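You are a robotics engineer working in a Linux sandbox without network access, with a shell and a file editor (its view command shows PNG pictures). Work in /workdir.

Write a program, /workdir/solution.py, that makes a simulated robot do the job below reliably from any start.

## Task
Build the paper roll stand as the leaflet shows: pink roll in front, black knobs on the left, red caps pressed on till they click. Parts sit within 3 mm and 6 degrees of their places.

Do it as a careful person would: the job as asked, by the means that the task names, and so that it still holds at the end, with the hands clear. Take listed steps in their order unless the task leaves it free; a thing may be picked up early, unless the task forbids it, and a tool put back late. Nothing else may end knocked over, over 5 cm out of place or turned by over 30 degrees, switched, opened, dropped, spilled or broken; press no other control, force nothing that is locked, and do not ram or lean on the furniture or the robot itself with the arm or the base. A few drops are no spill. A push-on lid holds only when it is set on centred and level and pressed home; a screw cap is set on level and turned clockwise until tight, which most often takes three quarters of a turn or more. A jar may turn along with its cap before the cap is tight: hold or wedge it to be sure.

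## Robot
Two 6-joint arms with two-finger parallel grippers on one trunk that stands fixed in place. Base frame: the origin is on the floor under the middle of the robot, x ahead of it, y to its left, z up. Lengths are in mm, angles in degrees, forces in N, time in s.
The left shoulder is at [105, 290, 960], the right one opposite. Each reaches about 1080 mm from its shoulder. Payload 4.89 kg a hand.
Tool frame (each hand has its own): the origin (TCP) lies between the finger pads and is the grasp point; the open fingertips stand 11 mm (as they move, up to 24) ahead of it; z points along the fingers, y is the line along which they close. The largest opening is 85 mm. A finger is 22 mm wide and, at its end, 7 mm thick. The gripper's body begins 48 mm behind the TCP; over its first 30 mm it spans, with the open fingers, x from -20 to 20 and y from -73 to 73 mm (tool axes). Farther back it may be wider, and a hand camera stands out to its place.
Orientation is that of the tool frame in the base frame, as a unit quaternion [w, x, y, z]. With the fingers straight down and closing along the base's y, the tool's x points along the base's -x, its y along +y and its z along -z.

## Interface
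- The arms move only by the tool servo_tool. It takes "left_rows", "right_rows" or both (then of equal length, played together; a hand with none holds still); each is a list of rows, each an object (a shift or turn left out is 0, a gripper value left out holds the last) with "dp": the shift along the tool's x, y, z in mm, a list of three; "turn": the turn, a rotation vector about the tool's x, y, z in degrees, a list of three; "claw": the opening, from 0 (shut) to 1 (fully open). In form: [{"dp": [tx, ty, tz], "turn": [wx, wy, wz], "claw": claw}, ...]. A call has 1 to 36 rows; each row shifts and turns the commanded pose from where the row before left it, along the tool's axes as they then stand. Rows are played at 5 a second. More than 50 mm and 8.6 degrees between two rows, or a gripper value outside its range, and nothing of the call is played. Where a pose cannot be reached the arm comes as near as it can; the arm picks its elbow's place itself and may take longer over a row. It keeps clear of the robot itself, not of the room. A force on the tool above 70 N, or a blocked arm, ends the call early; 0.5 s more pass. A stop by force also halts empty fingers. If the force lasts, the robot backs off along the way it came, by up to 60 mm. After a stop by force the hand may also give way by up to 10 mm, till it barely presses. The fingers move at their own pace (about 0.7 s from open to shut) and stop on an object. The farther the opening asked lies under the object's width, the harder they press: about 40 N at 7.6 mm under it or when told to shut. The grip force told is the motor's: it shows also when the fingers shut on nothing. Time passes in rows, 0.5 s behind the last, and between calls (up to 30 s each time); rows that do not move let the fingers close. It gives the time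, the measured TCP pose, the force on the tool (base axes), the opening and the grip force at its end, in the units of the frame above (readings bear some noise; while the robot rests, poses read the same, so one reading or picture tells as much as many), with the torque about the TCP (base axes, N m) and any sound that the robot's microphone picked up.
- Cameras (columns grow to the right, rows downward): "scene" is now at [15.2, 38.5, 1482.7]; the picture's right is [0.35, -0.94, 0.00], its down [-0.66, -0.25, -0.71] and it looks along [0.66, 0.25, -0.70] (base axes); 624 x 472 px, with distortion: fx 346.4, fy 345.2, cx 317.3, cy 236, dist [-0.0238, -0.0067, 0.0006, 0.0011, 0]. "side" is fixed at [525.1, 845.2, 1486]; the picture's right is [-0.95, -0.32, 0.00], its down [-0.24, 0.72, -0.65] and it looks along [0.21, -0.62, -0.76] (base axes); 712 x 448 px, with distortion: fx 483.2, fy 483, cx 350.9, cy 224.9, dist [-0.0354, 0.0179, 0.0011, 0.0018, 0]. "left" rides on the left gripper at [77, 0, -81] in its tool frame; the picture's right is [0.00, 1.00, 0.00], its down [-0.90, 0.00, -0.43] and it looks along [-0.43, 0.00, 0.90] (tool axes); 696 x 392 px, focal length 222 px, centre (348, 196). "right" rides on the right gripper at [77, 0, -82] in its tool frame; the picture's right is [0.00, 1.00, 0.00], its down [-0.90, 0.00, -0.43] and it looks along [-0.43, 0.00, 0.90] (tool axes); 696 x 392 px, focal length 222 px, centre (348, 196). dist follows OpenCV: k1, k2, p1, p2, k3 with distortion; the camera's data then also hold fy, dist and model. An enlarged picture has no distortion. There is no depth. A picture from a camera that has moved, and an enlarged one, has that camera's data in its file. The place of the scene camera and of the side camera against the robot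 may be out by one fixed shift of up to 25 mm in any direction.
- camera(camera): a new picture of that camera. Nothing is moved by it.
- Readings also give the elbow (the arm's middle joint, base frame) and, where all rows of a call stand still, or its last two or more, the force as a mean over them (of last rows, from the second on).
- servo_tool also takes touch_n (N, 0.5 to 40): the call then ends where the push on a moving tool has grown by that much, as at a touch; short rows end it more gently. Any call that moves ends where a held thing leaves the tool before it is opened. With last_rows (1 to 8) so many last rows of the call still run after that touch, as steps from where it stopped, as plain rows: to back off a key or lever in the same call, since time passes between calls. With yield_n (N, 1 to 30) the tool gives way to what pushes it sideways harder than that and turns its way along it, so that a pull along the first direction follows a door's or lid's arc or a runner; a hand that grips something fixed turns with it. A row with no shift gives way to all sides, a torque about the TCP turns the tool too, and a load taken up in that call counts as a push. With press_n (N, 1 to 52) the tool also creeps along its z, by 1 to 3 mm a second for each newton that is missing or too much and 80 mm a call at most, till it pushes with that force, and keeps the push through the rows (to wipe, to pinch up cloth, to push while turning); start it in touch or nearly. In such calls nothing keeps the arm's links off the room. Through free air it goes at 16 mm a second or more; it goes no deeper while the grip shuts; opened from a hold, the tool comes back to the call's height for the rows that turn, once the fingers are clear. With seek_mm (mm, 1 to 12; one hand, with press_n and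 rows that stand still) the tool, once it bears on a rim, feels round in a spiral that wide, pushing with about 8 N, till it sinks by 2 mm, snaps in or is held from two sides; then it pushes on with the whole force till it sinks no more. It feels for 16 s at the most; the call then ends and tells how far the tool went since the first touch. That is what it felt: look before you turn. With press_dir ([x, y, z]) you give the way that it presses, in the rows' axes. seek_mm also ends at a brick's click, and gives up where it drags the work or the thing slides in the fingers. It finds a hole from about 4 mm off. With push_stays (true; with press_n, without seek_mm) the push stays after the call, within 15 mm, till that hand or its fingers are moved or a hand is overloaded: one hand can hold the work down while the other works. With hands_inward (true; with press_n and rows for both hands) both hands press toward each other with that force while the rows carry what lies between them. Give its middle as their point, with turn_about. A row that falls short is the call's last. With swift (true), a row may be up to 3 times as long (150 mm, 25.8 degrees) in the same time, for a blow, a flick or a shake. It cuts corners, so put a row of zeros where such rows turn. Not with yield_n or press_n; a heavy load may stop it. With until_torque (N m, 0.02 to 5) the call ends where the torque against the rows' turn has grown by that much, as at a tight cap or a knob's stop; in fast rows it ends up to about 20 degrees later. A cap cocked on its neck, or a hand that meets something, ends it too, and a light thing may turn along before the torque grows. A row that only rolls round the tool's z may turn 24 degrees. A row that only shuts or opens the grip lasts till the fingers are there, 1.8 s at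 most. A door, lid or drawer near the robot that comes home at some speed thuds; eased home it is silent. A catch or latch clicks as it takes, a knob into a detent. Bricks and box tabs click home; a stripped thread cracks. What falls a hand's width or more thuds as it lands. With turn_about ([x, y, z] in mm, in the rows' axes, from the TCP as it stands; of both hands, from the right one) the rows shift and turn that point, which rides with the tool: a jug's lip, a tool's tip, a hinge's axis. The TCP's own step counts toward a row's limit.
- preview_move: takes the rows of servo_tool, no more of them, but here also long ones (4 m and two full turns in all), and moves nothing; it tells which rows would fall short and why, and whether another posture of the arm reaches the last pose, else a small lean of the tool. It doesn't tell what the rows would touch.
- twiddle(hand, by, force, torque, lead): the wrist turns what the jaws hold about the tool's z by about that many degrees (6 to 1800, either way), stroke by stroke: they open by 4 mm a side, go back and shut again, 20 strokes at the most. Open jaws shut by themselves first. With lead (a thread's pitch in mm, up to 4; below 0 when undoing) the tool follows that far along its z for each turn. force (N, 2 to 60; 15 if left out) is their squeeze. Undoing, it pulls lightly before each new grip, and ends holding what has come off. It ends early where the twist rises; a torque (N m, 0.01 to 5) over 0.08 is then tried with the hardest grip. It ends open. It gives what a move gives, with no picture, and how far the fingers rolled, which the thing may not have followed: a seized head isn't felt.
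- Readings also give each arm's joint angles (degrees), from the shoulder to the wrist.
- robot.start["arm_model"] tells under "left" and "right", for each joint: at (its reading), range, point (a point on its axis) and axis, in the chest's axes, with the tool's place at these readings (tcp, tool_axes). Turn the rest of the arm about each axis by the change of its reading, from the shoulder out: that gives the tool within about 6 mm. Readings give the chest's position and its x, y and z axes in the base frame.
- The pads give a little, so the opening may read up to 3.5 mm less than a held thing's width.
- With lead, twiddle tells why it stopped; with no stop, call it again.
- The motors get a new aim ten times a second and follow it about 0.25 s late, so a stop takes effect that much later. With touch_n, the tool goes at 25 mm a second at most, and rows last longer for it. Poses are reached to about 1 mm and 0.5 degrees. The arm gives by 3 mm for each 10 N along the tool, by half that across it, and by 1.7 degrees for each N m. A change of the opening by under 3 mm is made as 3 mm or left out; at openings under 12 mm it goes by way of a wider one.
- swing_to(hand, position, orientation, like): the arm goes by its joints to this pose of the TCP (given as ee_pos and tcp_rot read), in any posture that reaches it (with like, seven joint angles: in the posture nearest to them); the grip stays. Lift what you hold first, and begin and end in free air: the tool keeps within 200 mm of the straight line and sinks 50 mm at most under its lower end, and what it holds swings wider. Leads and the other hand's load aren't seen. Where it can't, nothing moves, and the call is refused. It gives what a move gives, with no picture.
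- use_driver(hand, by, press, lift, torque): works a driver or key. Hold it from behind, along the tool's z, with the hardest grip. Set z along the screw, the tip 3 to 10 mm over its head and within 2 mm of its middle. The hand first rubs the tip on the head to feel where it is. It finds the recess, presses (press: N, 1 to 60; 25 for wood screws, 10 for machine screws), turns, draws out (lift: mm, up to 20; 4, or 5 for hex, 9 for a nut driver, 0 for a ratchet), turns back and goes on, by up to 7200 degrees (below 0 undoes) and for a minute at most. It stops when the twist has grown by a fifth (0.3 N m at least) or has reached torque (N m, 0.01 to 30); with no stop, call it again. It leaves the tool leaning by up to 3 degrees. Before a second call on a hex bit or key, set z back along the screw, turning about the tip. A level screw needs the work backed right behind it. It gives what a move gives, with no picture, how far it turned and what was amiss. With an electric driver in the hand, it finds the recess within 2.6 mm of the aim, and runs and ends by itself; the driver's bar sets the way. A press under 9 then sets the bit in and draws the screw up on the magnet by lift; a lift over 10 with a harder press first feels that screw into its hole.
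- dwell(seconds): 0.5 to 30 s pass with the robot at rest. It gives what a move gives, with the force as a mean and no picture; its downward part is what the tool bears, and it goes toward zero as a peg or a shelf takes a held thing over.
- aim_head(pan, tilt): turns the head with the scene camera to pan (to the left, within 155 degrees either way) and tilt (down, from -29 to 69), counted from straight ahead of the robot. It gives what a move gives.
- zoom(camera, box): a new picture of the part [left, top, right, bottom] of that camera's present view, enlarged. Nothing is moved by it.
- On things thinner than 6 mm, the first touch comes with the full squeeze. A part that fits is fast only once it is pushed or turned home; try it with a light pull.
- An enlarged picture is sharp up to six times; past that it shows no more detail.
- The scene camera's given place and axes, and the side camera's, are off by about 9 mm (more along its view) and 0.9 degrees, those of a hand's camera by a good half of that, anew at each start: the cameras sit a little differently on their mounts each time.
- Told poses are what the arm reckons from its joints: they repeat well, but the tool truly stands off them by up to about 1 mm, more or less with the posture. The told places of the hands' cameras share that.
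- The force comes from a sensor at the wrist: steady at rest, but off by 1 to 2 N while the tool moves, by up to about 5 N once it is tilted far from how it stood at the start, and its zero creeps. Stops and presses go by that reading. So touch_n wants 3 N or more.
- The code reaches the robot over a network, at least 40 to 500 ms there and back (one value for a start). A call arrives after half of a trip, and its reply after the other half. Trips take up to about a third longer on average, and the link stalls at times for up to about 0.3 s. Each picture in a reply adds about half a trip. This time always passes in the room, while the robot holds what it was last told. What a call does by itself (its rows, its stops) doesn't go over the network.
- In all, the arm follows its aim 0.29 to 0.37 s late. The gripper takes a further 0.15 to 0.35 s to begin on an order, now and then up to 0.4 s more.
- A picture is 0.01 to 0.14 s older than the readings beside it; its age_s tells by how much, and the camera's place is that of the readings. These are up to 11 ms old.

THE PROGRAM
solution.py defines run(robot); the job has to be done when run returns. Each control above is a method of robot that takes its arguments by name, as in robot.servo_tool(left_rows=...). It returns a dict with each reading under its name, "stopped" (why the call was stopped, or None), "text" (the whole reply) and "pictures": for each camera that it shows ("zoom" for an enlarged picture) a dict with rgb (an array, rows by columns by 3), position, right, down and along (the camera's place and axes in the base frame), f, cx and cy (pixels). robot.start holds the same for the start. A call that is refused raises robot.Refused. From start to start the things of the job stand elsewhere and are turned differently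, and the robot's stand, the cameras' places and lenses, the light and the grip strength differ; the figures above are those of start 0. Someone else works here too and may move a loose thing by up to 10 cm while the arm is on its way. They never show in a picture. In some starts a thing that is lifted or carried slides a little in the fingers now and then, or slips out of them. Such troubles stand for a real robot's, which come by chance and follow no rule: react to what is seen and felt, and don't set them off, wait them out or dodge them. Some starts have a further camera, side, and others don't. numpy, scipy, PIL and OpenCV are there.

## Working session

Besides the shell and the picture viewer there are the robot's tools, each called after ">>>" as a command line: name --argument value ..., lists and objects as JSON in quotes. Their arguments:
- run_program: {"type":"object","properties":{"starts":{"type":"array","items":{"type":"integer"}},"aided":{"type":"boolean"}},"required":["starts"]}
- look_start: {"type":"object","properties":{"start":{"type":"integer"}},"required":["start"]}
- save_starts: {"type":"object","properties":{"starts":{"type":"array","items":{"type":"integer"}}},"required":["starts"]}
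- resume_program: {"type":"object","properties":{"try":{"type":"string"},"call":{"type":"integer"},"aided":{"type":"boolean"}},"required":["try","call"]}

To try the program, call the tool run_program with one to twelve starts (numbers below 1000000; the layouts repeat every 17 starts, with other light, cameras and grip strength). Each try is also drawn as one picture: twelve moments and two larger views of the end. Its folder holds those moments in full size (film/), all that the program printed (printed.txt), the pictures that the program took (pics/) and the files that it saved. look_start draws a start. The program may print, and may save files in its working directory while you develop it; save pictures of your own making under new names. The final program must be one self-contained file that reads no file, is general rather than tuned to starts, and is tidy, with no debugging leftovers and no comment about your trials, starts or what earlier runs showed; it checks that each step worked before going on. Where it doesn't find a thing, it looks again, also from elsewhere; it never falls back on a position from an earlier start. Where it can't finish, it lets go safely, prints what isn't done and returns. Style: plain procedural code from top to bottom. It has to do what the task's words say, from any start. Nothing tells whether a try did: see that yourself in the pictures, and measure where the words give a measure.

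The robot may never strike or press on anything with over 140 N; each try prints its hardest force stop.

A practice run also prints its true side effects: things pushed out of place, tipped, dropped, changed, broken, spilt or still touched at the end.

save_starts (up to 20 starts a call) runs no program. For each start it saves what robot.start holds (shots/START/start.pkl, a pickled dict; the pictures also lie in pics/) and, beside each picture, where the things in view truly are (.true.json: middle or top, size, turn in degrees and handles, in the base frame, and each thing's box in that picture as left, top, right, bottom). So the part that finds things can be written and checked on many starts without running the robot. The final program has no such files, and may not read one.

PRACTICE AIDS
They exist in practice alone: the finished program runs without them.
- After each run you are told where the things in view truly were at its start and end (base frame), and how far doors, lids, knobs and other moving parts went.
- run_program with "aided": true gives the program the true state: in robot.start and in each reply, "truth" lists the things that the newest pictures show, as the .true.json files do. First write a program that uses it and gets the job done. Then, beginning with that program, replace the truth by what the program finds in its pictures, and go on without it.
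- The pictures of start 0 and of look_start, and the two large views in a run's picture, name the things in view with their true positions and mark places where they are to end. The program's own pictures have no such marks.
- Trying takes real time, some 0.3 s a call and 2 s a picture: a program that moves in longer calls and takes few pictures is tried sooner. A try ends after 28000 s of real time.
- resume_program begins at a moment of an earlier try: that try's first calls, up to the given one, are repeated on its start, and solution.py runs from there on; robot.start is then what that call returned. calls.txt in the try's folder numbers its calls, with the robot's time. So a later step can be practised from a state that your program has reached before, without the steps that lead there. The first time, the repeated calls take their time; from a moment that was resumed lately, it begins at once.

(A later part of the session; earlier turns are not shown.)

View /workdir/pics/a.png

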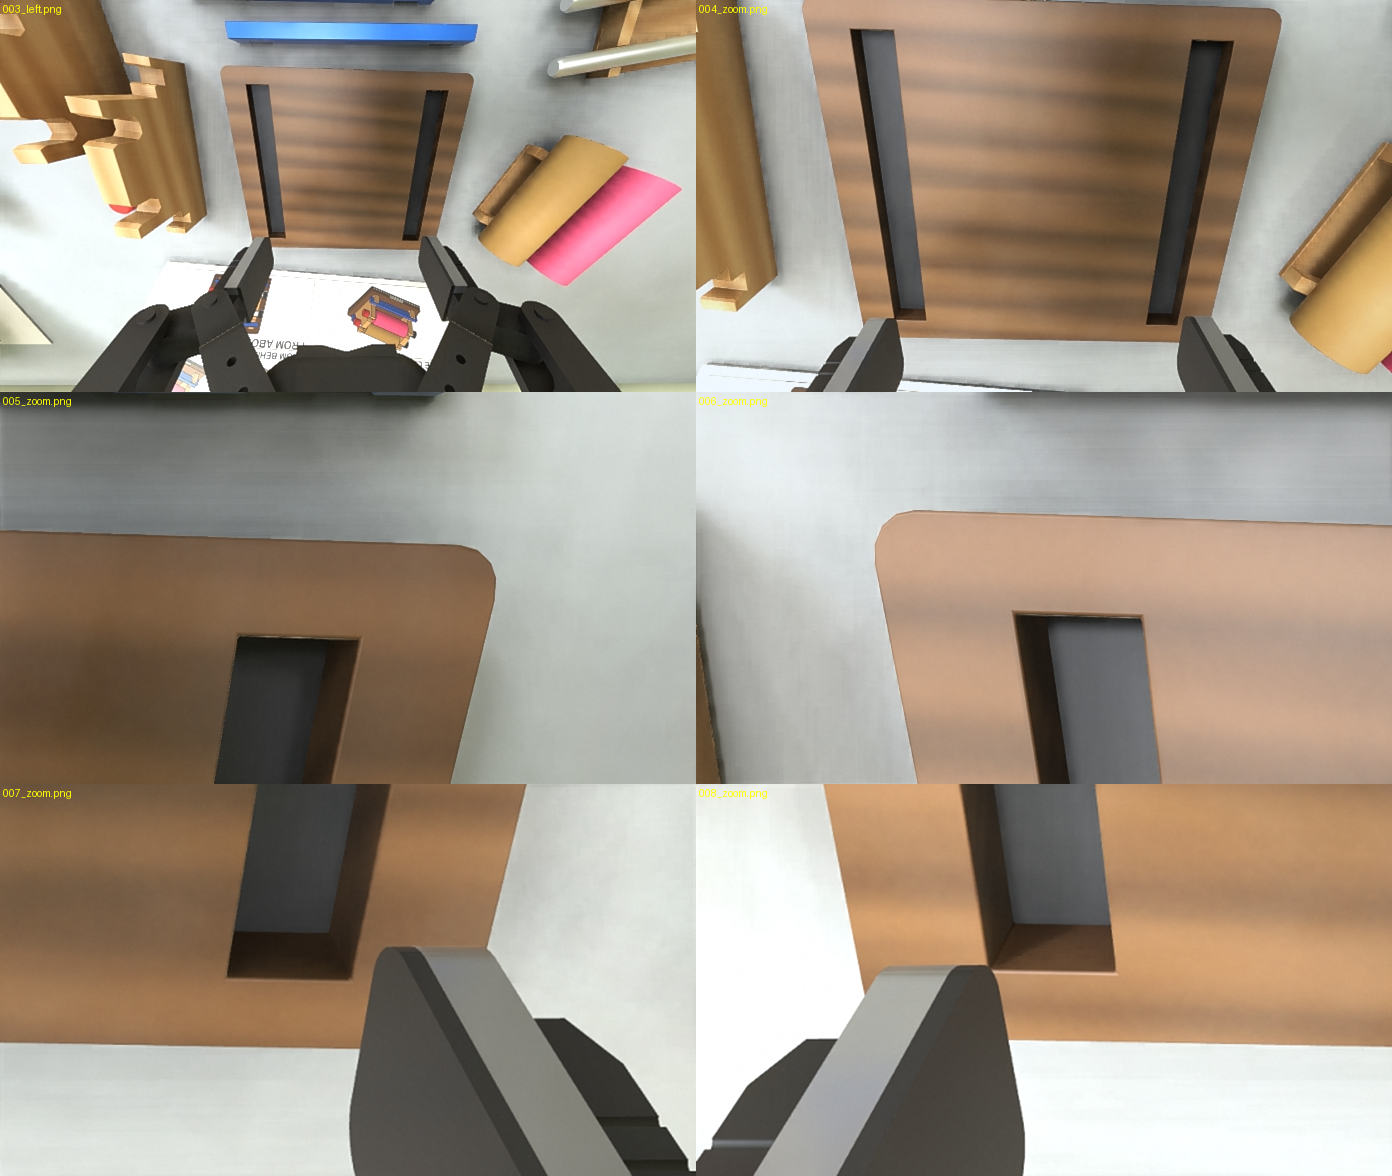

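View /workdir/pics/b.png

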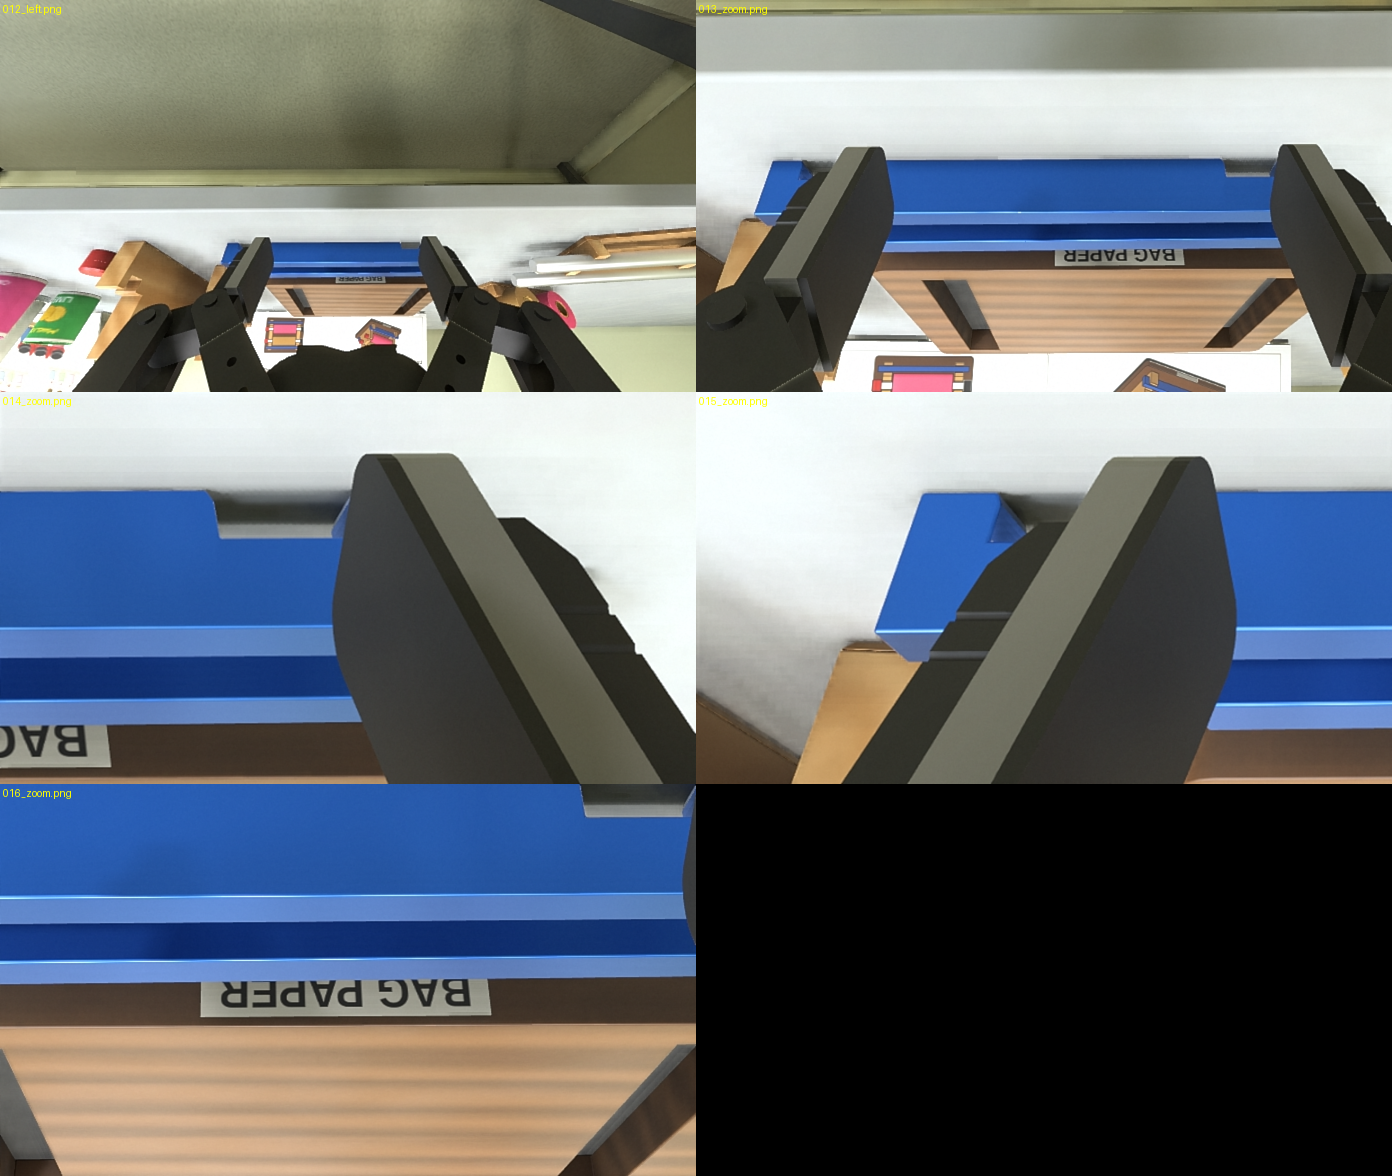

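View /workdir/pics/c.png

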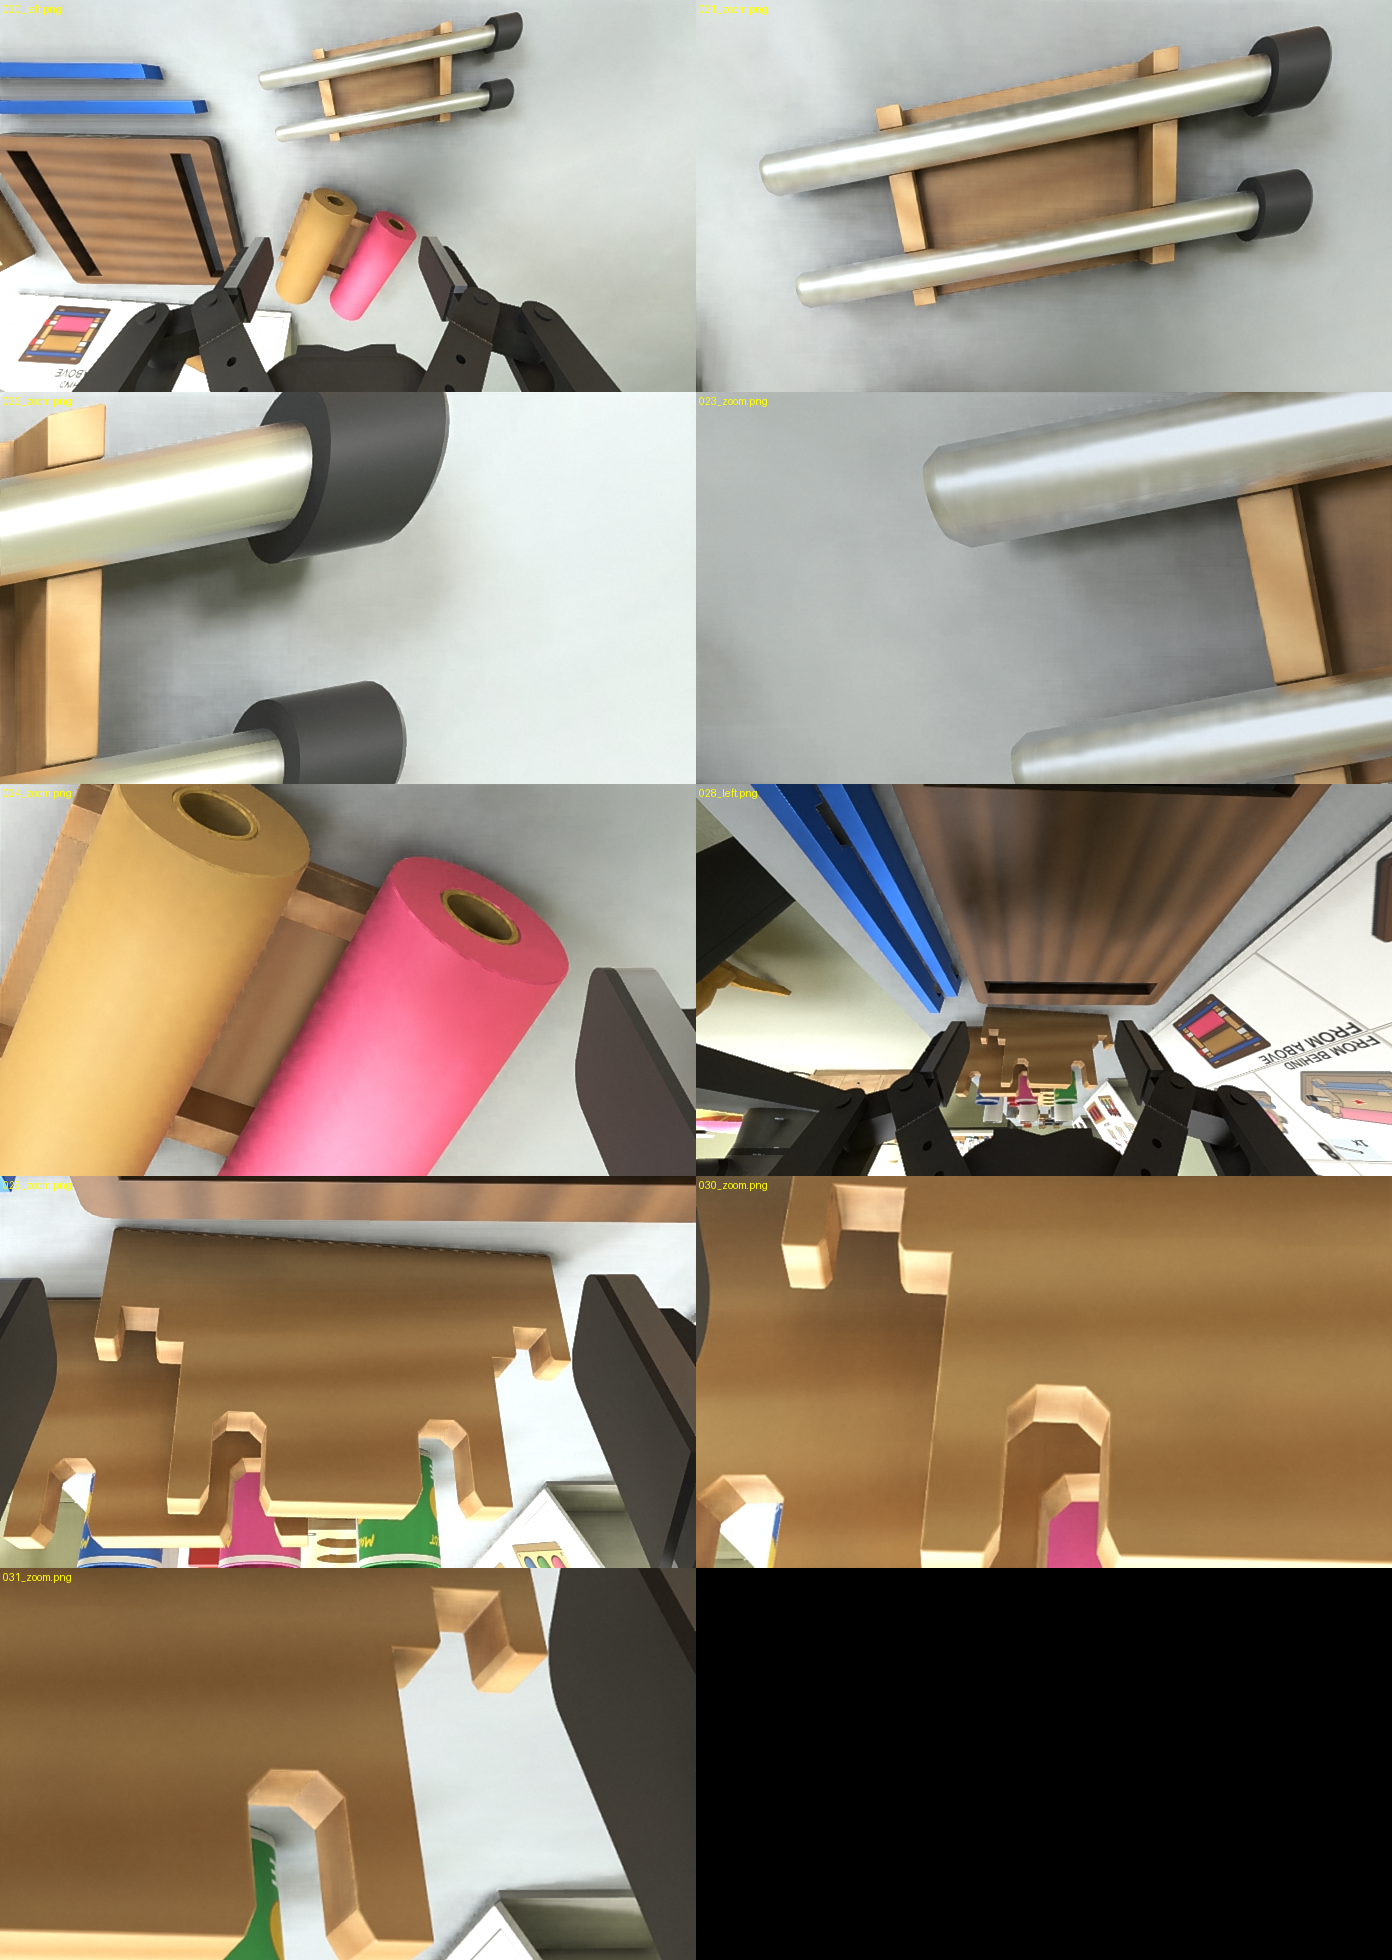

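```bash
cd /workdir; python -c "
from PIL import Image, ImageDraw
import pickle, numpy as np
from scipy.spatial.transform import Rotation as Rot
m=Image.new('RGB',(4*480,4*260))
for i in range(16):
    s=pickle.load(open(f'shots/{i}/start.pkl','rb'))
    for h in ('left','right'):
        q=s[h+'_tcp_rot'];R=Rot.from_quat([*q[1:],q[0]]).as_matrix();p=s['pictures'][h]
        print(i,h,np.round(R.T@(p['position']-s[h+'_ee_pos']),1),np.round(R.T@p['along'],4),np.round(R.T@p['right'],4),p['f'],p['cx'],p['cy'], end=' | ')
    print()
    im=Image.fromarray(s['pictures']['left']['rgb']).crop((228,220,468,350)).resize((480,260),Image.LANCZOS)
    d=ImageDraw.Draw(im);d.line([(240,0),(240,260)],fill='red');d.line([(0,36),(480,36)],fill='red')
    m.paste(im,((i%4)*480,(i//4)*260))
m.save('pics/a.png')
"; cat runs/003_start0/pics/005_zoom.json
```

```text
0 left [ 78.2  -0.4 -80.5] [-4.303e-01 -9.000e-04  9.027e-01] [-1.1e-03  1.0e+00  5.0e-04] 222.0 348.0 196.0 | 0 right [ 77.2  -0.6 -81.4] [-4.298e-01 -8.000e-04  9.029e-01] [-0.002  1.     0.   ] 222.0 348.0 196.0 | 
1 left [ 78.    1.9 -80.4] [-4.307e-01  5.000e-04  9.025e-01] [2.2e-03 1.0e+00 5.0e-04] 222.0 348.0 196.0 | 1 right [ 78.2  -0.2 -81.3] [-4.309e-01 -1.000e-04  9.024e-01] [6.e-04 1.e+00 4.e-04] 222.0 348.0 196.0 | 
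2 left [ 77.8  -1.1 -80.8] [-4.307e-01  8.000e-04  9.025e-01] [-0.002   1.     -0.0019] 222.0 348.0 196.0 | 2 right [ 76.7  -0.8 -81.1] [-4.308e-01  6.000e-04  9.025e-01] [-0.0019  1.     -0.0015] 222.0 348.0 196.0 | 
3 left [ 76.5   2.1 -80.5] [-4.306e-01 -1.000e-04  9.026e-01] [1.e-04 1.e+00 2.e-04] 222.0 348.0 196.0 | 3 right [ 77.7   0.4 -81.3] [-4.311e-01  4.000e-04  9.024e-01] [1.5e-03 1.0e+00 4.0e-04] 222.0 348.0 196.0 | 
4 left [ 75.3  -1.3 -80.6] [-0.4307 -0.      0.9026] [-1.e-03  1.e+00 -4.e-04] 222.0 348.0 196.0 | 4 right [ 76.3   0.4 -81.2] [-4.308e-01 -8.000e-04  9.024e-01] [-7.e-04  1.e+00  7.e-04] 222.0 348.0 196.0 | 
5 left [ 78.3  -0.3 -80.9] [-4.302e-01  6.000e-04  9.028e-01] [ 2.e-04  1.e+00 -6.e-04] 222.0 348.0 196.0 | 5 right [ 77.1  -0.3 -81.2] [-4.312e-01  3.000e-04  9.022e-01] [1.9e-03 1.0e+00 7.0e-04] 222.0 348.0 196.0 | 
6 left [ 77.7   2.3 -80.6] [-4.289e-01 -1.000e-04  9.034e-01] [-1.2e-03  1.0e+00 -4.0e-04] 222.0 348.0 196.0 | 6 right [ 78.3   0.1 -81.1] [-0.4297  0.0011  0.903 ] [ 0.      1.     -0.0013] 222.0 348.0 196.0 | 
7 left [ 75.8   0.9 -80.5] [-4.319e-01 -3.000e-04  9.019e-01] [9.e-04 1.e+00 8.e-04] 222.0 348.0 196.0 | 7 right [ 76.9   0.7 -81.4] [-4.302e-01  9.000e-04  9.027e-01] [ 1.1e-03  1.0e+00 -5.0e-04] 222.0 348.0 196.0 | 
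8 left [ 75.7  -1.6 -80.4] [-4.309e-01 -1.000e-04  9.024e-01] [9.e-04 1.e+00 6.e-04] 222.0 348.0 196.0 | 8 right [ 75.9   0.1 -81.2] [-4.309e-01  2.000e-04  9.024e-01] [1.8e-03 1.0e+00 8.0e-04] 222.0 348.0 196.0 | 
9 left [ 76.8   1.4 -80.7] [-0.4317 -0.0012  0.9021] [6.0e-04 1.0e+00 1.7e-03] 222.0 348.0 196.0 | 9 right [ 75.3   0.3 -77. ] [-4.311e-01 -2.000e-04  9.023e-01] [-1.e-04  1.e+00  2.e-04] 222.0 348.0 196.0 | 
10 left [ 78.2  -1.2 -80.6] [-0.4291 -0.0012  0.9032] [-6.e-04  1.e+00  1.e-03] 222.0 348.0 196.0 | 10 right [ 77.   -0.8 -81.2] [-0.4295 -0.0017  0.9031] [-4.0e-04  1.0e+00  1.7e-03] 222.0 348.0 196.0 | 
11 left [ 77.3   1.3 -81. ] [-4.288e-01 -4.000e-04  9.034e-01] [1.e-03 1.e+00 9.e-04] 222.0 348.0 196.0 | 11 right [ 77.5   0.1 -81.2] [-0.4296 -0.0014  0.903 ] [4.0e-04 1.0e+00 1.7e-03] 222.0 348.0 196.0 | 
12 left [ 76.7   1.5 -80.8] [-4.295e-01  3.000e-04  9.031e-01] [ 5.e-04  1.e+00 -1.e-04] 222.0 348.0 196.0 | 12 right [ 77.8   0.7 -81.4] [-4.305e-01 -1.000e-04  9.026e-01] [-1.1e-03  1.0e+00 -3.0e-04] 222.0 348.0 196.0 | 
13 left [ 75.5   1.2 -80.4] [-0.431   0.001   0.9023] [-1.0e-04  1.0e+00 -1.3e-03] 222.0 348.0 196.0 | 13 right [ 77.1   1.1 -81. ] [-4.306e-01  6.000e-04  9.026e-01] [-8.0e-04  1.0e+00 -1.1e-03] 222.0 348.0 196.0 | 
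14 left [ 75.2   1.1 -78.9] [-4.291e-01 -4.000e-04  9.033e-01] [3.e-04 1.e+00 8.e-04] 222.0 348.0 196.0 | 14 right [ 77.1   0.6 -81.3] [-4.287e-01  4.000e-04  9.034e-01] [8.e-04 1.e+00 0.e+00] 222.0 348.0 196.0 | 
15 left [ 77.7  -2.1 -80.7] [-0.4288  0.0011  0.9034] [ 1.1e-03  1.0e+00 -7.0e-04] 222.0 348.0 196.0 | 15 right [ 78.2  -0.6 -80.2] [-0.4285  0.0013  0.9036] [ 2.4e-03  1.0e+00 -3.0e-04] 222.0 348.0 196.0 | 
{"position": [740.9, 215.5, 980.7], "right": [-0.0053, 1.0, -0.0043], "down": [0.9012, 0.0066, 0.4335], "along": [0.4335, -0.0016, -0.9012], "f": 1208.6, "cx": -188.3, "cy": 822.1, "age_s": 0.027}
```

View /workdir/pics/a.png

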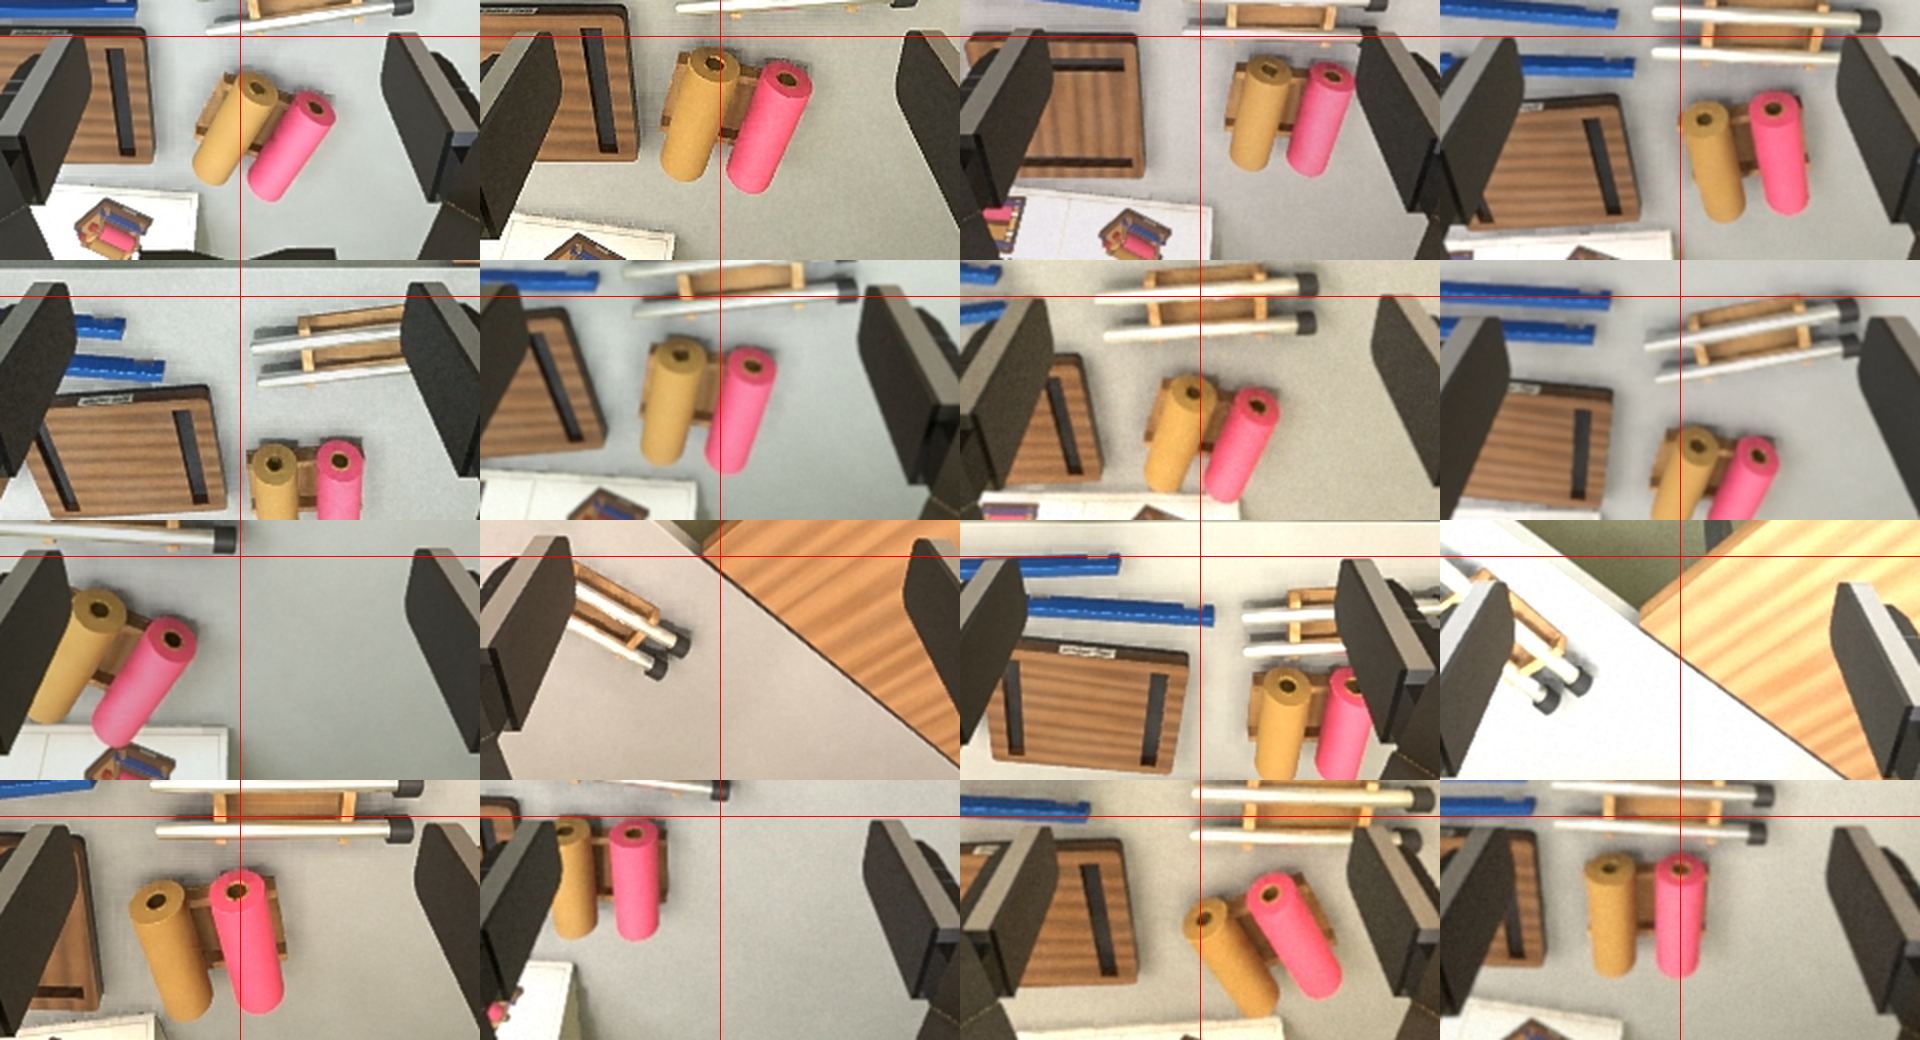

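```bash
cd /workdir; cat > dev/meas.py <<'E'
import numpy as np, json, cv2
from scipy.spatial.transform import Rotation as Rot
from scipy.optimize import least_squares
from scipy.ndimage import map_coordinates, gaussian_filter
def load(p):
    d=json.load(open(p+'.json')); d['rgb']=cv2.imread(p+'.png')[:,:,::-1].copy()
    return d
def cam(d,dl):
    R=np.array([d['right'],d['down'],d['along']]).T
    return np.array(d['position'])+R@dl[:3], R@Rot.from_rotvec(np.radians(dl[3:6])).as_matrix()
def proj(d,dl,P):
    c,R=cam(d,dl); q=(P-c)@R
    return q[:,:2]/q[:,2:]*d['f']+[d['cx']-.5,d['cy']-.5], q[:,2]
def back(d,dl,uv,p0,n):
    c,R=cam(d,dl); uv=np.atleast_2d(uv)
    r=np.c_[(uv-[d['cx']-.5,d['cy']-.5])/d['f'],np.ones(len(uv))]@R.T
    return c+r*(((p0-c)@n)/(r@n))[:,None]
def T(x,y,yaw,z=740):
    return np.array([x,y,z]),Rot.from_euler('z',yaw,degrees=True).as_matrix()
def search(d,uv,n,rng,thr=4):
    if 'g' not in d: d['g']=gaussian_filter(d['rgb'].astype(np.float32),(0.8,0.8,0))
    s=np.arange(-rng-1,rng+1.01,0.5)
    q=uv[:,None,:]+s[None,:,None]*n[:,None,:]
    pr=np.stack([map_coordinates(d['g'][:,:,k],[q[...,1],q[...,0]],order=1,mode='nearest') for k in range(3)],-1)
    g=np.linalg.norm(pr[:,2:]-pr[:,:-2],axis=-1); s=s[1:-1]
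    k=np.clip(g.argmax(1),1,len(s)-2); i=np.arange(len(uv))
    a,b,c=g[i,k-1],g[i,k],g[i,k+1]
    off=s[k]+0.25*(a-c)/np.minimum(a-2*b+c,-1e-6)
    ok=(b>thr)&(b>=a)&(b>=c)&(uv[:,0]>3)&(uv[:,0]<692)&(uv[:,1]>3)&(uv[:,1]<388)
    return off,ok
def ortho(d,dl,p0,ex,ey,w,h,s):
    u,v=np.meshgrid((np.arange(int(2*w*s))+.5)/s-w,h-(np.arange(int(2*h*s))+.5)/s)
    P=p0+u[...,None]*ex+v[...,None]*ey
    uv,_=proj(d,dl,P.reshape(-1,3)); uv=uv.reshape(*u.shape,2).astype(np.float32)
    return cv2.remap(d['rgb'],uv[...,0],uv[...,1],cv2.INTER_CUBIC)
E
cat > dev/m1.py <<'E'
from meas import *
P='../runs/003_start0/pics/'
V=[load(P+n) for n in ['003_left','004_zoom','005_zoom','006_zoom','007_zoom','008_zoom','020_left','028_left','029_zoom','000_left','013_zoom']]
def model(x):
    gi,go,gl=x[9:12]
    L=[((-105,-100),(105,-100)),((-105,100),(105,100)),((-115,-90),(-115,90)),((115,-90),(115,90))]
    for s in(-1,1): L+=[((s*gi,-gl+2),(s*gi,gl-2)),((s*go,-gl+2),(s*go,gl-2)),((s*(gi+2),gl),(s*(go-2),gl)),((s*(gi+2),-gl),(s*(go-2),-gl))]
    Ps=[];Ds=[]
    for k,(a,b) in enumerate(L):
        a=np.array(a,float);b=np.array(b,float);n=8 if k in(6,7,10,11) else 50
        t=np.linspace(0,1,n)[:,None];Ps.append(np.c_[a+t*(b-a),np.full(n,24)]);Ds.append(np.tile(np.r_[(b-a)/np.linalg.norm(b-a),0],(n,1)))
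    p,R=T(*x[6:9]); return np.vstack(Ps)@R.T+p,np.vstack(Ds)@R.T
x=np.r_[np.zeros(6),820,215,-91,72,93,86.]
for it,rng in enumerate([6,5,4,3,2,1.5,1,1,1]):
    Pw,D=model(x);obs=[]
    for d in V:
        uv,z=proj(d,x[:6],Pw);u2,_=proj(d,x[:6],Pw+D);t=u2-uv;t/=np.linalg.norm(t,axis=1)[:,None];n=np.c_[-t[:,1],t[:,0]]
        off,ok=search(d,uv,n,max(2,rng*d['f']/250))
        obs.append((uv+off[:,None]*n,n,ok&(z>10),z/d['f']))
    def res(x,split=False):
        Pw,_=model(x);r=[(((proj(d,x[:6],Pw)[0]-q)*n).sum(1)*s)[ok] for d,(q,n,ok,s) in zip(V,obs)]
        return r if split else np.concatenate(r+[x[:3]/50,x[3:6]/5])
    x=least_squares(res,x,loss='cauchy',f_scale=rng/4).x
    print(np.round(x,2),[round(float(np.median(abs(r))),2) for r in res(x,True)])
np.save('x0.npy',x)
E
cd dev; python m1.py
```

```text
[-5.3000e-01 -1.6000e-01 -1.0440e+01  8.0000e-02  4.8000e-01 -7.0000e-02
  8.1857e+02  2.1456e+02 -9.1030e+01  7.2560e+01  9.3500e+01  8.5430e+01] [0.21, 0.35, 8.07, 0.18, 0.21, 0.18, 0.66, 0.36, 0.14, 0.63, 0.63]
[ 1.5000e-01 -1.8000e-01 -1.2320e+01  1.4000e-01  5.4000e-01  4.0000e-02
  8.1865e+02  2.1486e+02 -9.1060e+01  7.2690e+01  9.3480e+01  8.5410e+01] [0.18, 0.16, 0.15, 0.11, 0.07, 0.13, 0.21, 0.22, 0.11, 0.53, 0.2]
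[ 1.500e-01 -2.000e-01 -1.237e+01  1.400e-01  5.400e-01  5.000e-02
  8.187e+02  2.149e+02 -9.107e+01  7.270e+01  9.350e+01  8.545e+01] [0.17, 0.14, 0.12, 0.09, 0.09, 0.11, 0.19, 0.21, 0.12, 0.58, 0.2]
[ 1.7000e-01 -2.2000e-01 -1.2370e+01  1.4000e-01  5.4000e-01  6.0000e-02
  8.1873e+02  2.1490e+02 -9.1090e+01  7.2700e+01  9.3510e+01  8.5480e+01] [0.19, 0.15, 0.12, 0.12, 0.11, 0.12, 0.18, 0.21, 0.12, 0.5, 0.19]
[ 1.8000e-01 -1.6000e-01 -1.2410e+01  1.5000e-01  5.4000e-01  6.0000e-02
  8.1872e+02  2.1491e+02 -9.1090e+01  7.2700e+01  9.3520e+01  8.5440e+01] [0.15, 0.14, 0.1, 0.12, 0.12, 0.1, 0.18, 0.18, 0.11, 0.55, 0.17]
[ 2.0000e-01 -1.4000e-01 -1.2420e+01  1.6000e-01  5.4000e-01  6.0000e-02
  8.1871e+02  2.1491e+02 -9.1090e+01  7.2700e+01  9.3520e+01  8.5440e+01] [0.15, 0.15, 0.1, 0.12, 0.12, 0.1, 0.17, 0.19, 0.1, 0.56, 0.15]
[ 2.2000e-01 -1.5000e-01 -1.2430e+01  1.6000e-01  5.3000e-01  6.0000e-02
  8.1868e+02  2.1493e+02 -9.1090e+01  7.2690e+01  9.3530e+01  8.5440e+01] [0.15, 0.15, 0.1, 0.13, 0.12, 0.11, 0.16, 0.19, 0.09, 0.58, 0.14]
[ 2.2000e-01 -1.6000e-01 -1.2430e+01  1.6000e-01  5.3000e-01  6.0000e-02
  8.1868e+02  2.1493e+02 -9.1090e+01  7.2690e+01  9.3530e+01  8.5430e+01] [0.15, 0.15, 0.1, 0.12, 0.12, 0.11, 0.16, 0.18, 0.1, 0.58, 0.14]
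[ 2.2000e-01 -1.5000e-01 -1.2430e+01  1.6000e-01  5.3000e-01  6.0000e-02
  8.1868e+02  2.1493e+02 -9.1090e+01  7.2690e+01  9.3530e+01  8.5440e+01] [0.15, 0.15, 0.1, 0.13, 0.12, 0.11, 0.16, 0.18, 0.1, 0.59, 0.14]
```

```bash
cd /workdir/dev; cat > m2.py <<'E'
from meas import *
P='../runs/003_start0/pics/'
x=np.load('x0.npy');dl=x[:6]
def grid(im,w,h,s,u0=0,v0=0,step=10):
    im=im.copy()
    for u in range(-200,200,step):
        c=int(round((u-u0+w)*s)); 
        if 0<=c<im.shape[1]:
            im[:,c]=im[:,c]*0.6+np.array([0,255,255])*0.4; cv2.putText(im,str(u),(c+2,12),0,0.4,(255,0,0))
        r=int(round((h-(u-v0))*s))
        if 0<=r<im.shape[0]:
            im[r]=im[r]*0.6+np.array([0,255,255])*0.4; cv2.putText(im,str(u),(2,r-2),0,0.4,(255,0,0))
    return im
# side near face
d=load(P+'029_zoom')
p,R=T(797,38,-98)
# fit pose from corners
cs=np.array([[811-696,1227-1176],[1249-696,1255-1176]])
print(back(d,dl,cs,np.array([0,0,740.]),np.array([0,0,1.])))
B=back(d,dl,cs,np.array([0,0,740.]),np.array([0,0,1.])); ex=(B[1]-B[0]);print(np.linalg.norm(ex));ex/=np.linalg.norm(ex);p0=B.mean(0)
im=grid(ortho(d,dl,p0+[0,0,50],ex,np.array([0,0,1.]),95,55,8),95,55,8,0,50)
d=load(P+'030_zoom')
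im2=grid(ortho(d,dl,p0+[0,0,65]-ex*50,ex,np.array([0,0,1.]),47.5,35,16),47.5,35,16,-50,65,5)
cv2.imwrite('../pics/a.png',np.vstack([im,im2])[:,:,::-1])
d=load(P+'013_zoom')
p,R=T(660,184,-91)
p0=p+R@[0,-6,11]
im=grid(ortho(d,dl,p0,R[:,0],np.array([0,0,1.]),115,20,6),115,20,6,0,11)
d=load(P+'014_zoom')
im2=grid(ortho(d,dl,p0-R[:,0]*80,R[:,0],np.array([0,0,1.]),34.5,15,20),34.5,15,20,-80,11,5)
d=load(P+'015_zoom')
im3=grid(ortho(d,dl,p0+R[:,0]*80,R[:,0],np.array([0,0,1.]),34.5,15,20),34.5,15,20,80,11,5)
cv2.imwrite('../pics/b.png',np.vstack([im,im2,im3])[:,:,::-1])
E
python m2.py
```

```text
[[712.8548261   55.80924386 740.        ]
 [884.16871608  33.43819066 740.        ]]
172.76837939958776
```

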